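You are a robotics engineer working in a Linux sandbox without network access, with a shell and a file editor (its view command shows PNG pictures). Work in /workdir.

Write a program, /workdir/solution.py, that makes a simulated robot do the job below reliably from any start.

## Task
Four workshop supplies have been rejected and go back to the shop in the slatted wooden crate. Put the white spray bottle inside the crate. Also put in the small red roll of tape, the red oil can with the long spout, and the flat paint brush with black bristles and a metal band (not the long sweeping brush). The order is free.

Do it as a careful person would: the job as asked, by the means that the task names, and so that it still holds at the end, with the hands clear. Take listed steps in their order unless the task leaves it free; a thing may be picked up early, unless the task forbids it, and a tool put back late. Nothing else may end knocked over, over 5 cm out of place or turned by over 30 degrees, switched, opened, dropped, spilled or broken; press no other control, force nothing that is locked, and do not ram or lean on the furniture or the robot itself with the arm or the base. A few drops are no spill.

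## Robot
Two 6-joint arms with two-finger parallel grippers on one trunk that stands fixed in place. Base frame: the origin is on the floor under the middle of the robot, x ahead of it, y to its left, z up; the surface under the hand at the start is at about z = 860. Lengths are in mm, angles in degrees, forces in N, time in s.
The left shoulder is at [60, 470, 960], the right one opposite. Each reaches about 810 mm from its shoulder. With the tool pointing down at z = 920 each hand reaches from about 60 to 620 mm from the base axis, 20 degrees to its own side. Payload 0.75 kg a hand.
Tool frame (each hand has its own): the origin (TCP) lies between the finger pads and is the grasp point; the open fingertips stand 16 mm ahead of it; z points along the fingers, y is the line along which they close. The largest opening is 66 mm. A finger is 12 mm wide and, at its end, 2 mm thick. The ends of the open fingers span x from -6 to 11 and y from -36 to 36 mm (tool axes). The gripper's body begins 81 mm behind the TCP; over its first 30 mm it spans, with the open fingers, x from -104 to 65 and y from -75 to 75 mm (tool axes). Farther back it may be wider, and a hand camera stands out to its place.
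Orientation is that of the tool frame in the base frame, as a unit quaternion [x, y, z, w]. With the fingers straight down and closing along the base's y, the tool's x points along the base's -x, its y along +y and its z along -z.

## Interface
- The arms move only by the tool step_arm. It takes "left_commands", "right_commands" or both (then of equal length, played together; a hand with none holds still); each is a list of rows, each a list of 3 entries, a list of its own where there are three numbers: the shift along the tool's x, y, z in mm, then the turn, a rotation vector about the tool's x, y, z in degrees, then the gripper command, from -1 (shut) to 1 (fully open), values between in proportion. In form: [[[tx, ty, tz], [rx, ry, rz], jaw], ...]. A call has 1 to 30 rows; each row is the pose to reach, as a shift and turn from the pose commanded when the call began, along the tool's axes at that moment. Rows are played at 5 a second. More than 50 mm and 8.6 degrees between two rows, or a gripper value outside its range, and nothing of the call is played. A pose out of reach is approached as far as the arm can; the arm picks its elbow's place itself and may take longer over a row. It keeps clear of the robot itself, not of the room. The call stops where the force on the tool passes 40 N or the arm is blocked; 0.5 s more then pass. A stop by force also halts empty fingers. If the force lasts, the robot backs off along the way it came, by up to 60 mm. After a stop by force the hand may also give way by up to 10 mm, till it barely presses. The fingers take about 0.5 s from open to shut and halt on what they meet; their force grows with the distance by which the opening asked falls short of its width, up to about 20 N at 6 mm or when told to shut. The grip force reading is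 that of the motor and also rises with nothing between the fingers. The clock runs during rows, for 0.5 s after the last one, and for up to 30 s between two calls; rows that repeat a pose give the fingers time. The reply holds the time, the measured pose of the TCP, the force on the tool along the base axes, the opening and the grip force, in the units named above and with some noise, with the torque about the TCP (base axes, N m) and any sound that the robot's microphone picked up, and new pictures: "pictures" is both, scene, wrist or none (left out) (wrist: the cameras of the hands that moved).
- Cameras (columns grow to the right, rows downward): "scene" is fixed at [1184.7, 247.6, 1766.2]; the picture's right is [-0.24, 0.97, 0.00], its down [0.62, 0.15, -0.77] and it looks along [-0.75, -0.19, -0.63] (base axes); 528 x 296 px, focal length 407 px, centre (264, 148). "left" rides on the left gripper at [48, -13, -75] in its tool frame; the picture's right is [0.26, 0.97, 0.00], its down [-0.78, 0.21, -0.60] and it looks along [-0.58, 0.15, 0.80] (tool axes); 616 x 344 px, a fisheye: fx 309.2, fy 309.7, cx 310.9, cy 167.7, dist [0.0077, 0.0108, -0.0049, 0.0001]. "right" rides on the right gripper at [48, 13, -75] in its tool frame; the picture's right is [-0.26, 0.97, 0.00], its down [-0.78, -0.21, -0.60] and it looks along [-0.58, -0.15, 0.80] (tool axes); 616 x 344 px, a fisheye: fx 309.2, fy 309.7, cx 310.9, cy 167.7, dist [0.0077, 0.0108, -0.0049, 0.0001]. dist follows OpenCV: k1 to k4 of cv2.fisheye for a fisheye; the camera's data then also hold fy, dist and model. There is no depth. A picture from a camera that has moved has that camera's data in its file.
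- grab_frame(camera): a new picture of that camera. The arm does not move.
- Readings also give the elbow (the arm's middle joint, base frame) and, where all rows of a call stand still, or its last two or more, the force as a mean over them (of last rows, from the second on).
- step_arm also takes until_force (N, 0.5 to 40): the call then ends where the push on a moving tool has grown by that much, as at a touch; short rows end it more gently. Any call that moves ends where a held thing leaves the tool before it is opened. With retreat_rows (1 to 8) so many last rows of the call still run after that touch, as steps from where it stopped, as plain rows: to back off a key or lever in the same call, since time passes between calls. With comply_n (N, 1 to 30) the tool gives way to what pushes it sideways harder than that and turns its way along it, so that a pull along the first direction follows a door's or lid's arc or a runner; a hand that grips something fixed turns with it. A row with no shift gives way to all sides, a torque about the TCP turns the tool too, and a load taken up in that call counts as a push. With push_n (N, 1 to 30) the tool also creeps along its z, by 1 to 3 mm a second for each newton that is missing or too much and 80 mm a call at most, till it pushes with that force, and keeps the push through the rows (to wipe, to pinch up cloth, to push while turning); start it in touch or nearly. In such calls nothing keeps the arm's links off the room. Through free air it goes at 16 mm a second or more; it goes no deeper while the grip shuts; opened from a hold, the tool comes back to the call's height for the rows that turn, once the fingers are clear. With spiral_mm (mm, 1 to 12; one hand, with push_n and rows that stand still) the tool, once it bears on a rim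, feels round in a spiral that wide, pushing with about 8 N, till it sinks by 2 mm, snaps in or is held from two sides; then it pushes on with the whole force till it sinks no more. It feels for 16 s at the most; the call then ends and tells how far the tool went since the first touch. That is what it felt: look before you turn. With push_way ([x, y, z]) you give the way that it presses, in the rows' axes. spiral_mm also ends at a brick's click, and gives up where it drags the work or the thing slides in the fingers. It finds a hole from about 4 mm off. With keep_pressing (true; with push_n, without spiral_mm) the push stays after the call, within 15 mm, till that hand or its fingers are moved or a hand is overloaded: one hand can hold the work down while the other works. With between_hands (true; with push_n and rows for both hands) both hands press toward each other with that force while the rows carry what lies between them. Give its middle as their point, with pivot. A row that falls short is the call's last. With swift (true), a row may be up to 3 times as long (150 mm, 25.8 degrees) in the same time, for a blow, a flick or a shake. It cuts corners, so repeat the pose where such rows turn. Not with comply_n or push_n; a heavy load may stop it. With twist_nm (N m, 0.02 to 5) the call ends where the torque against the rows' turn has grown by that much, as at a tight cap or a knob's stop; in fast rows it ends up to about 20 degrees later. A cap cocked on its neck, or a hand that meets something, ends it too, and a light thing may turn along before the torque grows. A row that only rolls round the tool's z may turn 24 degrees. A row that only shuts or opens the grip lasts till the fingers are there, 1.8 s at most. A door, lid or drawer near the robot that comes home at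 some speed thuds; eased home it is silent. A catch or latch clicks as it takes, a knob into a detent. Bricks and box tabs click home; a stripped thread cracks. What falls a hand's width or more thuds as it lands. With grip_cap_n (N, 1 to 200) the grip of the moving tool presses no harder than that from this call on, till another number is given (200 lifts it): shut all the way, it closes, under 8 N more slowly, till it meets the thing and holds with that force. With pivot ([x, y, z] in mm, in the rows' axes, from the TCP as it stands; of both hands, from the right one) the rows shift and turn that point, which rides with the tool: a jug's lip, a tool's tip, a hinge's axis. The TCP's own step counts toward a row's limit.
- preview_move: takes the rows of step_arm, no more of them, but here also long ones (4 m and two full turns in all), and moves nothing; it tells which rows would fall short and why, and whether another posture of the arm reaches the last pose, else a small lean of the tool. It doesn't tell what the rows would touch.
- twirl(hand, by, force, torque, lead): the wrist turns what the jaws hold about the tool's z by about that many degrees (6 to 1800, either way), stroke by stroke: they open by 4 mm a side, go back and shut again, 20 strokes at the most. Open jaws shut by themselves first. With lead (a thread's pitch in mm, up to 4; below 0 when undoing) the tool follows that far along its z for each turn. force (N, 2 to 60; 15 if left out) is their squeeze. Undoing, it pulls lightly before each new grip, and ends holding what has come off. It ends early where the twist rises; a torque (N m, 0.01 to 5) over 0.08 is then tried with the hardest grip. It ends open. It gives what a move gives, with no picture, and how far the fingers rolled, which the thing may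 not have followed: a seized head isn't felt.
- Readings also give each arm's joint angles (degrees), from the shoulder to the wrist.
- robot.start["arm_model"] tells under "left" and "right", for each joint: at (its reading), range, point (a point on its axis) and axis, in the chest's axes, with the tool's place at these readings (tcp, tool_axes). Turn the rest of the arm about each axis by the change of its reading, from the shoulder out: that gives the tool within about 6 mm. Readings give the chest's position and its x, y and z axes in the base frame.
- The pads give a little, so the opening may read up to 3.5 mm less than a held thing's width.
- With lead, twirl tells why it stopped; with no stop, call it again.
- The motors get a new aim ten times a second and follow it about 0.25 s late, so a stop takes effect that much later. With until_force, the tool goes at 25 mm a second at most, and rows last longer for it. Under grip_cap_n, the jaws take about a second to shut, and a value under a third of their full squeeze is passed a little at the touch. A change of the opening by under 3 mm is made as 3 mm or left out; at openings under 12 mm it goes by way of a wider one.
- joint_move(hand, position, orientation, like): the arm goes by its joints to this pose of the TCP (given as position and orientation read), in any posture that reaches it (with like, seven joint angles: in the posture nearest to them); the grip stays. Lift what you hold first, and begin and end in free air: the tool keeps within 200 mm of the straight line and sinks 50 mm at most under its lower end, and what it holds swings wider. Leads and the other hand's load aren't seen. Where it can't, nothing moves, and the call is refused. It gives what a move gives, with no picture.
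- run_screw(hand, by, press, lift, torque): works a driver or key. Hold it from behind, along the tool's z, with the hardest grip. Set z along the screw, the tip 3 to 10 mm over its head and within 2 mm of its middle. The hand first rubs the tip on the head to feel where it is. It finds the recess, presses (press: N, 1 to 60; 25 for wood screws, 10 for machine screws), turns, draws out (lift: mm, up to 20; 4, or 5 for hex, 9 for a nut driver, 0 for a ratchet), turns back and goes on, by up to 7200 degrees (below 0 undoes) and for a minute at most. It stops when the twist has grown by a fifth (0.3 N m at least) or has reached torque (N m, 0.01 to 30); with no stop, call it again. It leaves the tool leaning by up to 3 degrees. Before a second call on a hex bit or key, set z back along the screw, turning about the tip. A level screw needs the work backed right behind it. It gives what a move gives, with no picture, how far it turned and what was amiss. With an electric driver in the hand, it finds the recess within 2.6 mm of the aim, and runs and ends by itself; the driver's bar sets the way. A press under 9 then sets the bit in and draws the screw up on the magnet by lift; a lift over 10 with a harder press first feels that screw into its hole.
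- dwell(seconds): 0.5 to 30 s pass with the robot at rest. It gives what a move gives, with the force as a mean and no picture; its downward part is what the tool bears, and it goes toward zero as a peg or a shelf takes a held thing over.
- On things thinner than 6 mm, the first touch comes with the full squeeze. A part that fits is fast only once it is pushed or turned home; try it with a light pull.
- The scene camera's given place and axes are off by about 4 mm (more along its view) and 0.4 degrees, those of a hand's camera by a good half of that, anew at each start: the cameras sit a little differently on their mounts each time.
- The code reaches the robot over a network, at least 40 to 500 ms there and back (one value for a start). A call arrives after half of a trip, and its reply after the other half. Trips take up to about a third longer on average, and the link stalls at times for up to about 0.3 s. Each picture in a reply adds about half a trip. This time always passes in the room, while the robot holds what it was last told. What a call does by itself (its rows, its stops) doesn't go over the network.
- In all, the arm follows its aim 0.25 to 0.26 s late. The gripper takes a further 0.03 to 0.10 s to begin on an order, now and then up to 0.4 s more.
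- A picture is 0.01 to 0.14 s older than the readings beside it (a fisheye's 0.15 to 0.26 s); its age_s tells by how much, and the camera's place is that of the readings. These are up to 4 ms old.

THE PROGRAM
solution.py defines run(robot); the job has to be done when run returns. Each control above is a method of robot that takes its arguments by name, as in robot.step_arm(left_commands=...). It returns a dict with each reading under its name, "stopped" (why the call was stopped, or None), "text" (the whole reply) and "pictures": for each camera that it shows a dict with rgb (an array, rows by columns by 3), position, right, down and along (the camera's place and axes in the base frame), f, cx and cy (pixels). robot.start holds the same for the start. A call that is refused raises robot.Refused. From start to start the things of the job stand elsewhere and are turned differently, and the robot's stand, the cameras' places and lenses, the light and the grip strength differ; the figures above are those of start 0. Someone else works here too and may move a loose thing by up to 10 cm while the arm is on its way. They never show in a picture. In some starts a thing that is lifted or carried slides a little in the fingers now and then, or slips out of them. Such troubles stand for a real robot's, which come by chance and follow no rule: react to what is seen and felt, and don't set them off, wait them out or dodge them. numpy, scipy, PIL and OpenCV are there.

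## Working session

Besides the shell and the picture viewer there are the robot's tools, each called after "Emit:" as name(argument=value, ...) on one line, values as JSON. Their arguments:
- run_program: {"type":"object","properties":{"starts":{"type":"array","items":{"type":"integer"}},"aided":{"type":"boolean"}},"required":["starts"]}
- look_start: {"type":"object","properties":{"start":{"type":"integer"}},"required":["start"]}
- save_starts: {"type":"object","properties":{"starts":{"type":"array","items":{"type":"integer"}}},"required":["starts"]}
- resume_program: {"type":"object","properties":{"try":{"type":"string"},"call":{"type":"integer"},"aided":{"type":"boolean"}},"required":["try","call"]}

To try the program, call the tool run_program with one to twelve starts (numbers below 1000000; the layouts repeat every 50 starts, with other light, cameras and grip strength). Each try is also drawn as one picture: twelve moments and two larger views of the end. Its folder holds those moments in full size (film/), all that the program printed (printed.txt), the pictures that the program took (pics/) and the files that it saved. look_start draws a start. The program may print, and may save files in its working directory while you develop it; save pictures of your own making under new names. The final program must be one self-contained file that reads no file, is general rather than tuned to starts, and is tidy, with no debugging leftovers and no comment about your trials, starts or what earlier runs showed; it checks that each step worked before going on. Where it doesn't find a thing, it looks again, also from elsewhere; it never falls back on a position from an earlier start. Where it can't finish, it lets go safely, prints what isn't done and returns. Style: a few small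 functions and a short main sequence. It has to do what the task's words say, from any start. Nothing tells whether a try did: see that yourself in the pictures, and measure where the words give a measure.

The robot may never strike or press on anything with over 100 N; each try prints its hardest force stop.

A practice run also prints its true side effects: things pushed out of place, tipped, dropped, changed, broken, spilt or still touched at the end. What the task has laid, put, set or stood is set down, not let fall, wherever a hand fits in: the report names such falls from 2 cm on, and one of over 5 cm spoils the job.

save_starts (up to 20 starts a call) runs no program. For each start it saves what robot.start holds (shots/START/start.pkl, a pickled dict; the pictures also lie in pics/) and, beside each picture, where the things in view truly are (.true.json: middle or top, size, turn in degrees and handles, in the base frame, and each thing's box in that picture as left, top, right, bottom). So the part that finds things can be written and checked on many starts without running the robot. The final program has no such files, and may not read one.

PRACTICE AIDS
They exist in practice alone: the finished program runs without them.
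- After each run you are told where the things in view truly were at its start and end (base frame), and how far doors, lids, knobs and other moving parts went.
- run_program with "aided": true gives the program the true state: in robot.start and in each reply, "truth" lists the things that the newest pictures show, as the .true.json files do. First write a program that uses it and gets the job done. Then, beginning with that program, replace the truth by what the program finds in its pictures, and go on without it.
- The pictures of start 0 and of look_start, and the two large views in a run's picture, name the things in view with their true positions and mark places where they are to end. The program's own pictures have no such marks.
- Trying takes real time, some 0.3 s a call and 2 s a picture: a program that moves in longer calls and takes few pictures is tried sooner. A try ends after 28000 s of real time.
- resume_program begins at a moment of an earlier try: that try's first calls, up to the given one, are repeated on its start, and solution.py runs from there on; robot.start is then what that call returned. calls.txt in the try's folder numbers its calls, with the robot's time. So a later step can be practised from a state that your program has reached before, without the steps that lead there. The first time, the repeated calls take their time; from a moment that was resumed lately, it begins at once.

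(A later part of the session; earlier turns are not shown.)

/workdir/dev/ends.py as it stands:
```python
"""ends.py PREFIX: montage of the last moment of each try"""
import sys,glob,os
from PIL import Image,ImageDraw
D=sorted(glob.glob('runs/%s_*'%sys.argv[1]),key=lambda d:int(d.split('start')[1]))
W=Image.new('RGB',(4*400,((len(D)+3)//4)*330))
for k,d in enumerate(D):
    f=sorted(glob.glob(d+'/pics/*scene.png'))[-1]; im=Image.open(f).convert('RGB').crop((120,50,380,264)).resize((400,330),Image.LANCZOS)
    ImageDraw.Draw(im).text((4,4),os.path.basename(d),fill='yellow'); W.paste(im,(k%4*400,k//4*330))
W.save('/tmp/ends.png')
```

Emit:
run_program(starts=[235,236,237,238,239,240,241,242,243,244,245,275])

```text
start 235: the program ran to its end; ended at 614 s after 278 calls; force stops 0; side effects: none; picture: runs/033_start235/film.png
truly, at the start (base frame, mm): spray bottle middle [427.0, -250.0, 995.0], turned 48.0 degrees; wooden crate middle [477.0, -11.0, 965.0], turned -1.0 degrees; insulating tape middle [413.0, -395.0, 869.0], turned 123.0 degrees; oil can middle [462.0, 252.0, 953.0], turned 16.0 degrees; paint brush middle [352.0, 442.0, 868.0], turned -173.0 degrees; spray bottle trigger middle [403.0, -277.0, 1085.0], turned to -0.0 degrees (shut 0.0, open 20.0); hex bolt middle [532.0, -438.0, 888.0], turned -163.0 degrees; hex bolt middle [552.0, -373.0, 866.0], turned -109.0 degrees; hex bolt middle [553.0, -321.0, 866.0], turned 83.0 degrees; hex nut middle [588.0, -432.0, 864.0], turned 180.0 degrees; pine test block middle [585.0, 600.0, 879.0], turned -177.0 degrees; 9/16 inch spanner middle [615.0, 395.0, 864.0], turned -172.0 degrees; hex nut middle [601.0, -344.0, 864.0], turned -134.0 degrees; hex bolt middle [552.0,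 -254.0, 866.0], turned -143.0 degrees; hex nut middle [618.0, -369.0, 864.0], turned -157.0 degrees; safety goggles middle [370.0, 840.0, 897.0], turned -80.0 degrees
truly, at the end (base frame, mm): spray bottle middle [554.0, -3.0, 1007.0], turned -58.0 degrees; wooden crate middle [477.0, -11.0, 965.0], turned -1.0 degrees; insulating tape middle [353.0, -61.0, 881.0], turned -148.0 degrees; oil can middle [476.0, 79.0, 965.0], turned -158.0 degrees; paint brush middle [422.0, -5.0, 880.0], turned -51.0 degrees; hex bolt middle [532.0, -438.0, 888.0], turned -163.0 degrees; hex bolt middle [552.0, -373.0, 866.0], turned -109.0 degrees; hex bolt middle [553.0, -321.0, 866.0], turned 83.0 degrees; hex nut middle [588.0, -432.0, 864.0], turned 180.0 degrees
truly, parts that move: spray bottle trigger turns from 0 (shut) to 20 (open) degrees: -0 at the start, -0 to -0 on the way, -0 at the end; hanger wheel turns from 0 (shut) to 360 (open) degrees: 0 at the start, 0 to 0 on the way, 0 at the end
Setback: the paint brush seems to have been moved
The paint brush is in the crate.
The roll of tape is in the crate.
The oil can is in the crate.
The spray bottle is in the crate.

start 236: the program ran to its end; ended at 487 s after 215 calls; force stops 0; side effects: none; picture: runs/033_start236/film.png
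truly, at the start (base frame, mm): spray bottle middle [403.0, -269.0, 995.0], turned 104.0 degrees; wooden crate middle [470.0, -40.0, 965.0], turned -180.0 degrees; insulating tape middle [293.0, -328.0, 869.0], turned -59.0 degrees; oil can middle [393.0, 223.0, 953.0], turned 88.0 degrees; paint brush middle [255.0, 285.0, 868.0], turned -104.0 degrees; hex bolt middle [482.0, -438.0, 888.0], turned -163.0 degrees; hex bolt middle [502.0, -373.0, 866.0], turned -109.0 degrees; hex nut middle [538.0, -432.0, 864.0], turned 180.0 degrees; pine test block middle [535.0, 600.0, 879.0], turned -177.0 degrees; 9/16 inch spanner middle [565.0, 395.0, 864.0], turned -172.0 degrees; hex nut middle [551.0, -344.0, 864.0], turned -134.0 degrees; hex nut middle [568.0, -369.0, 864.0], turned -157.0 degrees; flat washer middle [586.0, -422.0, 861.0], turned -169.0 degrees; flat washer middle [614.0, -397.0, 861.0], turned -158.0 degrees; sanding block middle [630.0, 560.0, 875.0], turned -94.0 degrees; flat washer middle [629.0, -438.0, 861.0], turned -180.0 degrees
truly, at the end (base frame, mm): spray bottle middle [449.0, 41.0, 1007.0], turned 162.0 degrees; wooden crate middle [470.0, -40.0, 965.0], turned 180.0 degrees; insulating tape middle [352.0, -104.0, 881.0], turned 105.0 degrees; oil can middle [553.0, -56.0, 965.0], turned 141.0 degrees; paint brush middle [411.0, -31.0, 880.0], turned -55.0 degrees; hex bolt middle [482.0, -438.0, 888.0], turned -163.0 degrees; hex bolt middle [502.0, -373.0, 866.0], turned -109.0 degrees; hex nut middle [538.0, -432.0, 864.0], turned 180.0 degrees; pine test block middle [535.0, 600.0, 879.0], turned -177.0 degrees; hex nut middle [551.0, -344.0, 864.0], turned -134.0 degrees; hex nut middle [568.0, -369.0, 864.0], turned -157.0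 degrees; 9/16 inch spanner middle [565.0, 395.0, 864.0], turned -172.0 degrees; flat washer middle [586.0, -422.0, 861.0], turned -169.0 degrees
truly, parts that move: spray bottle trigger turns from 0 (shut) to 20 (open) degrees: -0 at the start, -0 to -0 on the way, -0 at the end; hanger wheel turns from 0 (shut) to 360 (open) degrees: 0 at the start, 0 to 0 on the way, 0 at the end
The paint brush is in the crate.
The roll of tape is in the crate.
The oil can is in the crate.
The spray bottle is in the crate.

start 237: the program ran to its end; ended at 610 s after 248 calls; force stops 0; side effects: none; picture: runs/033_start237/film.png
truly, at the start (base frame, mm): spray bottle middle [374.0, -244.0, 995.0], turned 172.0 degrees; wooden crate middle [518.0, 2.0, 965.0], turned 176.0 degrees; insulating tape middle [334.0, -391.0, 869.0], turned 48.0 degrees; oil can middle [501.0, 234.0, 953.0], turned -177.0 degrees; paint brush middle [368.0, 470.0, 868.0], turned -111.0 degrees; hex bolt middle [532.0, -388.0, 888.0], turned -163.0 degrees; hex nut middle [588.0, -382.0, 864.0], turned 180.0 degrees; 9/16 inch spanner middle [615.0, 445.0, 864.0], turned -172.0 degrees; pine test block middle [585.0, 650.0, 879.0], turned -177.0 degrees
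truly, at the end (base frame, mm): spray bottle middle [597.0, -10.0, 1007.0], turned 127.0 degrees; wooden crate middle [518.0, 2.0, 965.0], turned 176.0 degrees; insulating tape middle [419.0, -60.0, 881.0], turned -172.0 degrees; oil can middle [535.0, 76.0, 965.0], turned -173.0 degrees; paint brush middle [465.0, 12.0, 880.0], turned -46.0 degrees; hex bolt middle [532.0, -388.0, 888.0], turned -163.0 degrees; hex bolt middle [552.0, -323.0, 866.0], turned -109.0 degrees
truly, parts that move: spray bottle trigger turns from 0 (shut) to 20 (open) degrees: -0 at the start, -0 to -0 on the way, -0 at the end; hanger wheel turns from 0 (shut) to 360 (open) degrees: 0 at the start, 0 to 0 on the way, 0 at the end
The paint brush is in the crate.
The roll of tape is in the crate.
The oil can is in the crate.
The spray bottle is in the crate.

start 238: the program ran to its end; ended at 673 s after 341 calls; force stops 0; side effects: none; picture: runs/033_start238/film.png
truly, at the start (base frame, mm): spray bottle middle [336.0, -232.0, 995.0], turned 65.0 degrees; wooden crate middle [517.0, 41.0, 965.0], turned 0.0 degrees; insulating tape middle [365.0, -404.0, 869.0], turned 81.0 degrees; oil can middle [456.0, 297.0, 953.0], turned 155.0 degrees; paint brush middle [390.0, 459.0, 868.0], turned -23.0 degrees; spray bottle trigger middle [321.0, -266.0, 1085.0], turned to -0.0 degrees (shut 0.0, open 20.0); hex bolt middle [532.0, -388.0, 888.0], turned -163.0 degrees; hex bolt middle [552.0, -323.0, 866.0], turned -109.0 degrees; hex nut middle [588.0, -382.0, 864.0], turned 180.0 degrees; 9/16 inch spanner middle [615.0, 445.0, 864.0], turned -172.0 degrees; pine test block middle [585.0, 650.0, 879.0], turned -177.0 degrees
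truly, at the end (base frame, mm): spray bottle middle [484.0, 113.0, 1007.0], turned 143.0 degrees; wooden crate middle [517.0, 41.0, 965.0], turned 0.0 degrees; insulating tape middle [408.0, 3.0, 881.0], turned 124.0 degrees; oil can middle [612.0, 27.0, 965.0], turned 118.0 degrees; paint brush middle [466.0, 46.0, 880.0], turned -44.0 degrees; hex bolt middle [532.0, -388.0, 888.0], turned -163.0 degrees; hex bolt middle [552.0, -323.0, 866.0], turned -109.0 degrees
truly, parts that move: spray bottle trigger turns from 0 (shut) to 20 (open) degrees: -0 at the start, -0 to -0 on the way, -0 at the end; hanger wheel turns from 0 (shut) to 360 (open) degrees: 0 at the start, 0 to 0 on the way, 0 at the end
Setback: the roll of tape seems to have been moved
The paint brush is in the crate.
The roll of tape is in the crate.
The oil can is in the crate.
The spray bottle is in the crate.

start 239: the program ran to its end; ended at 477 s after 212 calls; force stops 0; side effects: none; picture: runs/033_start239/film.png
truly, at the start (base frame, mm): spray bottle middle [335.0, -327.0, 995.0], turned -108.0 degrees; wooden crate middle [470.0, -40.0, 965.0], turned -180.0 degrees; insulating tape middle [426.0, -562.0, 869.0], turned -12.0 degrees; oil can middle [407.0, 188.0, 953.0], turned 174.0 degrees; paint brush middle [347.0, 385.0, 868.0], turned -35.0 degrees; spray bottle trigger middle [346.0, -292.0, 1085.0], turned to -0.0 degrees (shut 0.0, open 20.0); hex bolt middle [482.0, -438.0, 888.0], turned -163.0 degrees; hex bolt middle [502.0, -373.0, 866.0], turned -109.0 degrees; hex nut middle [538.0, -432.0, 864.0], turned 180.0 degrees; hex bolt middle [503.0, -321.0, 866.0], turned 83.0 degrees; pine test block middle [535.0, 600.0, 879.0],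 turned -177.0 degrees; 9/16 inch spanner middle [565.0, 395.0, 864.0], turned -172.0 degrees; hex nut middle [568.0, -369.0, 864.0], turned -157.0 degrees; flat washer middle [586.0, -422.0, 861.0], turned -169.0 degrees; hex bolt middle [502.0, -254.0, 866.0], turned -143.0 degrees; flat washer middle [578.0, -311.0, 861.0], turned -125.0 degrees
truly, at the end (base frame, mm): spray bottle middle [435.0, 12.0, 1007.0], turned -15.0 degrees; wooden crate middle [470.0, -40.0, 965.0], turned -180.0 degrees; insulating tape middle [356.0, -105.0, 881.0], turned -27.0 degrees; oil can middle [563.0, -57.0, 965.0], turned 141.0 degrees; paint brush middle [411.0, -35.0, 880.0], turned -45.0 degrees; hex bolt middle [482.0, -438.0, 888.0], turned -163.0 degrees; hex bolt middle [502.0, -373.0, 866.0], turned -109.0 degrees; pine test block middle [535.0, 600.0, 879.0], turned -177.0 degrees; hex nut middle [538.0, -432.0, 864.0], turned 180.0 degrees; hex bolt middle [503.0, -321.0, 866.0], turned 83.0 degrees; 9/16 inch spanner middle [565.0, 395.0, 864.0], turned -172.0 degrees; hex nut middle [551.0, -344.0, 864.0], turned -134.0 degrees; hex nut middle [568.0, -369.0, 864.0], turned -157.0 degrees
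truly, parts that move: spray bottle trigger turns from 0 (shut) to 20 (open) degrees: -0 at the start, -0 to -0 on the way, -0 at the end; hanger wheel turns from 0 (shut) to 360 (open) degrees: 0 at the start, 0 to 0 on the way, 0 at the end
The paint brush is in the crate.
The roll of tape is in the crate.
The oil can is in the crate.
The spray bottle is in the crate.

start 240: the program ran to its end; ended at 691 s after 278 calls; force stops 1, the hardest at 40 N; side effects: none; picture: runs/033_start240/film.png
truly, at the start (base frame, mm): spray bottle middle [325.0, -286.0, 995.0], turned 103.0 degrees; wooden crate middle [470.0, -40.0, 965.0], turned -180.0 degrees; insulating tape middle [439.0, -519.0, 869.0], turned -8.0 degrees; oil can middle [467.0, 228.0, 953.0], turned -72.0 degrees; paint brush middle [330.0, 430.0, 868.0], turned -89.0 degrees; spray bottle trigger middle [333.0, -322.0, 1085.0], turned to -0.0 degrees (shut 0.0, open 20.0); hex bolt middle [482.0, -438.0, 888.0], turned -163.0 degrees; hex bolt middle [502.0, -373.0, 866.0], turned -109.0 degrees; hex nut middle [538.0, -432.0, 864.0], turned 180.0 degrees; hex bolt middle [503.0, -321.0, 866.0], turned 83.0 degrees; pine test block middle [535.0, 600.0, 879.0], turned -177.0 degrees; 9/16 inch spanner middle [565.0, 395.0, 864.0], turned -172.0 degrees; hex nut middle [568.0, -369.0, 864.0], turned -157.0 degrees; flat washer middle [586.0, -422.0, 861.0], turned -169.0 degrees; flat washer middle [578.0, -311.0, 861.0], turned -125.0 degrees; flat washer middle [614.0, -397.0, 861.0], turned -158.0 degrees
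truly, at the end (base frame, mm): spray bottle middle [445.0, 57.0, 1007.0], turned 164.0 degrees; wooden crate middle [470.0, -40.0, 965.0], turned -180.0 degrees; insulating tape middle [350.0, -87.0, 881.0], turned 140.0 degrees; oil can middle [547.0, -58.0, 965.0], turned 129.0 degrees; paint brush middle [414.0, -32.0, 880.0], turned -54.0 degrees; hex bolt middle [482.0, -438.0, 888.0], turned -163.0 degrees; hex bolt middle [502.0, -373.0, 866.0], turned -109.0 degrees; hex nut middle [538.0, -432.0, 864.0], turned 180.0 degrees; pine test block middle [535.0, 600.0, 879.0], turned -177.0 degrees; hex bolt middle [503.0, -321.0, 866.0], turned 83.0 degrees; 9/16 inch spanner middle [565.0, 395.0, 864.0], turned -172.0 degrees; hex nut middle [551.0, -344.0, 864.0], turned -134.0 degrees
truly, parts that move: spray bottle trigger turns from 0 (shut) to 20 (open) degrees: -0 at the start, -0 to -0 on the way, -0 at the end; hanger wheel turns from 0 (shut) to 360 (open) degrees: 0 at the start, 0 to 0 on the way, 0 at the end
Setback: the paint brush seems to have been moved
The paint brush is in the crate.
The roll of tape is in the crate.
The oil can is in the crate.
The spray bottle is in the crate.

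start 241: the program ran to its end; ended at 446 s after 214 calls; force stops 1, the hardest at 40 N; side effects: none; picture: runs/033_start241/film.png
truly, at the start (base frame, mm): spray bottle middle [309.0, -320.0, 995.0], turned -77.0 degrees; wooden crate middle [470.0, 10.0, 965.0], turned -180.0 degrees; insulating tape middle [287.0, -435.0, 869.0], turned -86.0 degrees; oil can middle [440.0, 270.0, 953.0], turned -180.0 degrees; paint brush middle [314.0, 436.0, 868.0], turned -75.0 degrees; spray bottle trigger middle [301.0, -284.0, 1085.0], turned to -0.0 degrees (shut 0.0, open 20.0); hex bolt middle [482.0, -388.0, 888.0], turned -163.0 degrees; hex nut middle [538.0, -382.0, 864.0], turned 180.0 degrees; 9/16 inch spanner middle [565.0, 445.0, 864.0], turned -172.0 degrees; pine test block middle [535.0, 650.0, 879.0], turned -177.0 degrees; hex bolt middle [503.0, -271.0, 866.0], turned 83.0 degrees; flat washer middle [586.0, -372.0, 861.0], turned -169.0 degrees; hex bolt middle [502.0, -204.0, 866.0], turned -143.0 degrees; lag screw middle [618.0, 377.0, 866.0], turned -93.0 degrees; flat washer middle [614.0, -347.0, 861.0], turned -158.0 degrees
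truly, at the end (base frame, mm): spray bottle middle [562.0, 35.0, 1007.0], turned -141.0 degrees; wooden crate middle [470.0, 10.0, 965.0], turned -180.0 degrees; insulating tape middle [359.0, -51.0, 881.0], turned 120.0 degrees; oil can middle [472.0, 96.0, 965.0], turned -157.0 degrees; paint brush middle [421.0, 16.0, 880.0], turned -48.0 degrees; hex bolt middle [482.0, -388.0, 888.0], turned -163.0 degrees; hex nut middle [538.0, -382.0, 864.0], turned 180.0 degrees; 9/16 inch spanner middle [565.0, 445.0, 864.0], turned -172.0 degrees; hex bolt middle [503.0, -271.0, 866.0], turned 83.0 degrees; pine test block middle [535.0, 650.0, 879.0], turned -177.0 degrees
truly, parts that move: spray bottle trigger turns from 0 (shut) to 20 (open) degrees: -0 at the start, -0 to -0 on the way, -0 at the end; hanger wheel turns from 0 (shut) to 360 (open) degrees: 0 at the start, 0 to 0 on the way, 0 at the end
The paint brush is in the crate.
The roll of tape is in the crate.
The oil can is in the crate.
The spray bottle is in the crate.

start 242: the program ran to its end; ended at 842 s after 383 calls; force stops 0; side effects: none; picture: runs/033_start242/film.png
truly, at the start (base frame, mm): spray bottle middle [448.0, -318.0, 995.0], turned 156.0 degrees; wooden crate middle [520.0, -90.0, 965.0], turned -180.0 degrees; insulating tape middle [364.0, -561.0, 869.0], turned 70.0 degrees; oil can middle [502.0, 136.0, 953.0], turned -6.0 degrees; paint brush middle [373.0, 407.0, 868.0], turned 94.0 degrees; hex bolt middle [532.0, -488.0, 888.0], turned -163.0 degrees; hex bolt middle [552.0, -423.0, 866.0], turned -109.0 degrees; hex bolt middle [553.0, -371.0, 866.0], turned 83.0 degrees; pine test block middle [585.0, 550.0, 879.0], turned -177.0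 degrees; safety goggles middle [370.0, 790.0, 897.0], turned -80.0 degrees; hex nut middle [588.0, -482.0, 864.0], turned 180.0 degrees; hex bolt middle [552.0, -304.0, 866.0], turned -143.0 degrees; hex nut middle [601.0, -394.0, 864.0], turned -134.0 degrees; hex nut middle [618.0, -419.0, 864.0], turned -157.0 degrees; 9/16 inch spanner middle [615.0, 345.0, 864.0], turned -172.0 degrees; flat washer middle [636.0, -472.0, 861.0], turned -169.0 degrees
truly, at the end (base frame, mm): spray bottle middle [558.0, -89.0, 1007.0], turned 121.0 degrees; wooden crate middle [520.0, -89.0, 965.0], turned 180.0 degrees; insulating tape middle [388.0, -150.0, 881.0], turned 39.0 degrees; oil can middle [505.0, -3.0, 965.0], turned 171.0 degrees; paint brush middle [449.0, -72.0, 880.0], turned -55.0 degrees; hex bolt middle [532.0, -488.0, 888.0], turned -163.0 degrees; hex bolt middle [552.0, -423.0, 866.0], turned -109.0 degrees; hex bolt middle [553.0, -371.0, 866.0], turned 83.0 degrees; hex nut middle [588.0, -482.0, 864.0], turned 180.0 degrees; pine test block middle [585.0, 550.0, 879.0], turned -177.0 degrees; safety goggles middle [370.0, 790.0, 897.0], turned -80.0 degrees
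truly, parts that move: spray bottle trigger turns from 0 (shut) to 20 (open) degrees: -0 at the start, -0 to -0 on the way, -0 at the end; hanger wheel turns from 0 (shut) to 360 (open) degrees: 0 at the start, 0 to 0 on the way, 0 at the end
Setback: the paint brush is not in the fingers
Setback: the oil can is not in the fingers
The paint brush is in the crate.
The roll of tape is in the crate.
The oil can is in the crate.
The spray bottle is in the crate.

start 243: the program ran to its end; ended at 497 s after 214 calls; force stops 0; side effects: none; picture: runs/033_start243/film.png
truly, at the start (base frame, mm): spray bottle middle [371.0, -267.0, 995.0], turned -62.0 degrees; wooden crate middle [470.0, -40.0, 965.0], turned -180.0 degrees; insulating tape middle [393.0, -542.0, 869.0], turned -159.0 degrees; oil can middle [359.0, 167.0, 953.0], turned 178.0 degrees; paint brush middle [320.0, 419.0, 868.0], turned -102.0 degrees; spray bottle trigger middle [354.0, -234.0, 1085.0], turned to -0.0 degrees (shut 0.0, open 20.0); hex bolt middle [482.0, -438.0, 888.0], turned -163.0 degrees; hex bolt middle [502.0, -373.0, 866.0], turned -109.0 degrees; hex nut middle [538.0, -432.0, 864.0], turned 180.0 degrees; hex bolt middle [503.0, -321.0, 866.0], turned 83.0 degrees; pine test block middle [535.0, 600.0, 879.0], turned -177.0 degrees; 9/16 inch spanner middle [565.0, 395.0, 864.0], turned -172.0 degrees; hex nut middle [551.0, -344.0, 864.0], turned -134.0 degrees; hex nut middle [568.0, -369.0, 864.0], turned -157.0 degrees; flat washer middle [586.0, -422.0, 861.0], turned -169.0 degrees; flat washer middle [578.0, -311.0, 861.0], turned -125.0 degrees
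truly, at the end (base frame, mm): spray bottle middle [535.0, 4.0, 1007.0], turned -149.0 degrees; wooden crate middle [471.0, -40.0, 965.0], turned 180.0 degrees; insulating tape middle [381.0, -127.0, 881.0], turned 159.0 degrees; oil can middle [335.0, -75.0, 965.0], turned 74.0 degrees; paint brush middle [412.0, -29.0, 880.0], turned -54.0 degrees; hex bolt middle [482.0, -438.0, 888.0], turned -163.0 degrees; hex bolt middle [502.0, -373.0, 866.0], turned -109.0 degrees; hex nut middle [538.0, -432.0, 864.0], turned 180.0 degrees; hex bolt middle [503.0, -321.0, 866.0], turned 83.0 degrees; pine test block middle [535.0, 600.0, 879.0], turned -177.0 degrees; 9/16 inch spanner middle [565.0, 395.0, 864.0], turned -172.0 degrees; hex nut middle [551.0, -344.0, 864.0], turned -134.0 degrees; hex nut middle [568.0, -369.0, 864.0], turned -157.0 degrees; flat washer middle [586.0, -422.0, 861.0], turned -169.0 degrees
truly, parts that move: spray bottle trigger turns from 0 (shut) to 20 (open) degrees: -0 at the start, -0 to -0 on the way, -0 at the end; hanger wheel turns from 0 (shut) to 360 (open) degrees: 0 at the start, 0 to 0 on the way, 0 at the end
The paint brush is in the crate.
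The roll of tape is in the crate.
The oil can is in the crate.
The spray bottle is in the crate.

start 244: the program ran to its end; ended at 527 s after 245 calls; force stops 0; side effects: none; picture: runs/033_start244/film.png
truly, at the start (base frame, mm): spray bottle middle [378.0, -370.0, 995.0], turned 67.0 degrees; wooden crate middle [470.0, -90.0, 965.0], turned -180.0 degrees; insulating tape middle [344.0, -532.0, 869.0], turned -146.0 degrees; oil can middle [418.0, 142.0, 953.0], turned -164.0 degrees; paint brush middle [333.0, 406.0, 868.0], turned -25.0 degrees; hex bolt middle [482.0, -488.0, 888.0], turned -163.0 degrees; hex bolt middle [502.0, -423.0, 866.0], turned -109.0 degrees; hex bolt middle [503.0, -371.0, 866.0], turned 83.0 degrees; pine test block middle [535.0, 550.0, 879.0], turned -177.0 degrees; hex nut middle [538.0, -482.0, 864.0], turned 180.0 degrees; hex nut middle [551.0, -394.0, 864.0], turned -134.0 degrees; hex nut middle [568.0, -419.0, 864.0], turned -157.0 degrees; safety goggles middle [320.0, 790.0, 897.0], turned -80.0 degrees; 9/16 inch spanner middle [565.0, 345.0, 864.0], turned -172.0 degrees; flat washer middle [586.0, -472.0, 861.0], turned -169.0 degrees; flat washer middle [578.0, -361.0, 861.0], turned -125.0 degrees
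truly, at the end (base frame, mm): spray bottle middle [339.0, -145.0, 1007.0], turned 90.0 degrees; wooden crate middle [470.0, -90.0, 965.0], turned 180.0 degrees; insulating tape middle [551.0, -155.0, 881.0], turned -161.0 degrees; oil can middle [518.0, -93.0, 965.0], turned 133.0 degrees; paint brush middle [405.0, -75.0, 880.0], turned -55.0 degrees; spray bottle trigger middle [340.0, -182.0, 1097.0], turned to -0.0 degrees (shut 0.0, open 20.0); hex bolt middle [482.0, -488.0, 888.0], turned -163.0 degrees; hex bolt middle [502.0, -423.0, 866.0], turned -109.0 degrees; hex bolt middle [503.0, -371.0, 866.0], turned 83.0 degrees; hex nut middle [538.0, -482.0, 864.0], turned 180.0 degrees; pine test block middle [535.0, 550.0, 879.0], turned -177.0 degrees; hex nut middle [551.0, -394.0, 864.0], turned -134.0 degrees; hex nut middle [568.0, -419.0, 864.0], turned -157.0 degrees; flat washer middle [586.0, -472.0, 861.0], turned -169.0 degrees; 9/16 inch spanner middle [565.0, 345.0, 864.0], turned -172.0 degrees; flat washer middle [578.0, -361.0, 861.0], turned -125.0 degrees
truly, parts that move: spray bottle trigger turns from 0 (shut) to 20 (open) degrees: -0 at the start, -0 to -0 on the way, -0 at the end
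The paint brush is in the crate.
The roll of tape is in the crate.
The oil can is in the crate.
The spray bottle is in the crate.

start 245: the program ran to its end; ended at 612 s after 249 calls; force stops 0; side effects: none; picture: runs/033_start245/film.png
truly, at the start (base frame, mm): spray bottle middle [461.0, -276.0, 995.0], turned 82.0 degrees; wooden crate middle [520.0, -40.0, 965.0], turned -180.0 degrees; insulating tape middle [344.0, -336.0, 869.0], turned -126.0 degrees; oil can middle [432.0, 235.0, 953.0], turned 18.0 degrees; paint brush middle [407.0, 439.0, 868.0], turned 107.0 degrees; spray bottle trigger middle [455.0, -313.0, 1085.0], turned to -0.0 degrees (shut 0.0, open 20.0); hex bolt middle [532.0, -438.0, 888.0], turned -163.0 degrees; hex bolt middle [552.0, -373.0, 866.0], turned -109.0 degrees; hex nut middle [588.0, -432.0, 864.0], turned 180.0 degrees; pine test block middle [585.0, 600.0, 879.0], turned -177.0 degrees; 9/16 inch spanner middle [615.0, 395.0, 864.0], turned -172.0 degrees; hex nut middle [601.0, -344.0, 864.0], turned -134.0 degrees; hex bolt middle [552.0, -254.0, 866.0], turned -143.0 degrees; hex nut middle [618.0, -369.0, 864.0], turned -157.0 degrees
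truly, at the end (base frame, mm): spray bottle middle [572.0, -42.0, 1007.0], turned 127.0 degrees; wooden crate middle [520.0, -40.0, 965.0], turned 180.0 degrees; insulating tape middle [393.0, -94.0, 881.0], turned 22.0 degrees; oil can middle [492.0, 44.0, 965.0], turned 175.0 degrees; paint brush middle [454.0, -27.0, 880.0], turned -53.0 degrees; hex bolt middle [532.0, -438.0, 888.0], turned -163.0 degrees; hex bolt middle [552.0, -373.0, 866.0], turned -109.0 degrees; hex bolt middle [553.0, -321.0, 866.0], turned 83.0 degrees; hex nut middle [588.0, -432.0, 864.0], turned 180.0 degrees; pine test block middle [585.0, 600.0, 879.0], turned -177.0 degrees
truly, parts that move: spray bottle trigger turns from 0 (shut) to 20 (open) degrees: -0 at the start, -0 to -0 on the way, -0 at the end; hanger wheel turns from 0 (shut) to 360 (open) degrees: 0 at the start, 0 to 0 on the way, 0 at the end
The paint brush is in the crate.
The roll of tape is in the crate.
The oil can is in the crate.
The spray bottle is in the crate.

start 275: the program ran to its end; ended at 758 s after 324 calls; force stops 0; side effects: none; picture: runs/033_start275/film.png
truly, at the start (base frame, mm): spray bottle middle [327.0, -374.0, 995.0], turned -37.0 degrees; wooden crate middle [520.0, -90.0, 965.0], turned -180.0 degrees; insulating tape middle [469.0, -425.0, 869.0], turned -73.0 degrees; oil can middle [476.0, 161.0, 953.0], turned -35.0 degrees; paint brush middle [350.0, 310.0, 868.0], turned 172.0 degrees; spray bottle trigger middle [298.0, -352.0, 1085.0], turned to -0.0 degrees (shut 0.0, open 20.0); hex bolt middle [532.0, -488.0, 888.0], turned -163.0 degrees; hex bolt middle [552.0, -423.0, 866.0], turned -109.0 degrees; hex bolt middle [553.0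, -371.0, 866.0], turned 83.0 degrees; pine test block middle [585.0, 550.0, 879.0], turned -177.0 degrees; safety goggles middle [370.0, 790.0, 897.0], turned -80.0 degrees; hex nut middle [588.0, -482.0, 864.0], turned 180.0 degrees; hex nut middle [601.0, -394.0, 864.0], turned -134.0 degrees; hex nut middle [618.0, -419.0, 864.0], turned -157.0 degrees; 9/16 inch spanner middle [615.0, 345.0, 864.0], turned -172.0 degrees; flat washer middle [636.0, -472.0, 861.0], turned -169.0 degrees
truly, at the end (base frame, mm): spray bottle middle [547.0, -87.0, 1007.0], turned -54.0 degrees; wooden crate middle [520.0, -90.0, 965.0], turned -180.0 degrees; insulating tape middle [415.0, -173.0, 881.0], turned 128.0 degrees; oil can middle [369.0, -116.0, 965.0], turned 72.0 degrees; paint brush middle [454.0, -72.0, 880.0], turned -56.0 degrees; hex bolt middle [532.0, -488.0, 888.0], turned -163.0 degrees; hex bolt middle [552.0, -423.0, 866.0], turned -109.0 degrees; hex bolt middle [553.0, -371.0, 866.0], turned 83.0 degrees; pine test block middle [585.0, 550.0, 879.0], turned -177.0 degrees; safety goggles middle [370.0, 790.0, 897.0], turned -80.0 degrees; hex nut middle [588.0, -482.0, 864.0], turned 180.0 degrees
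truly, parts that move: spray bottle trigger turns from 0 (shut) to 20 (open) degrees: -0 at the start, -0 to -0 on the way, -0 at the end; hanger wheel turns from 0 (shut) to 360 (open) degrees: 0 at the start, 0 to 0 on the way, 0 at the end
Setback: the paint brush is not in the fingers
The paint brush is in the crate.
The roll of tape is in the crate.
The oil can is in the crate.
The spray bottle is in the crate.
```

```bash
cd /workdir && python dev/ends.py 033
```

```text
(no output)
```

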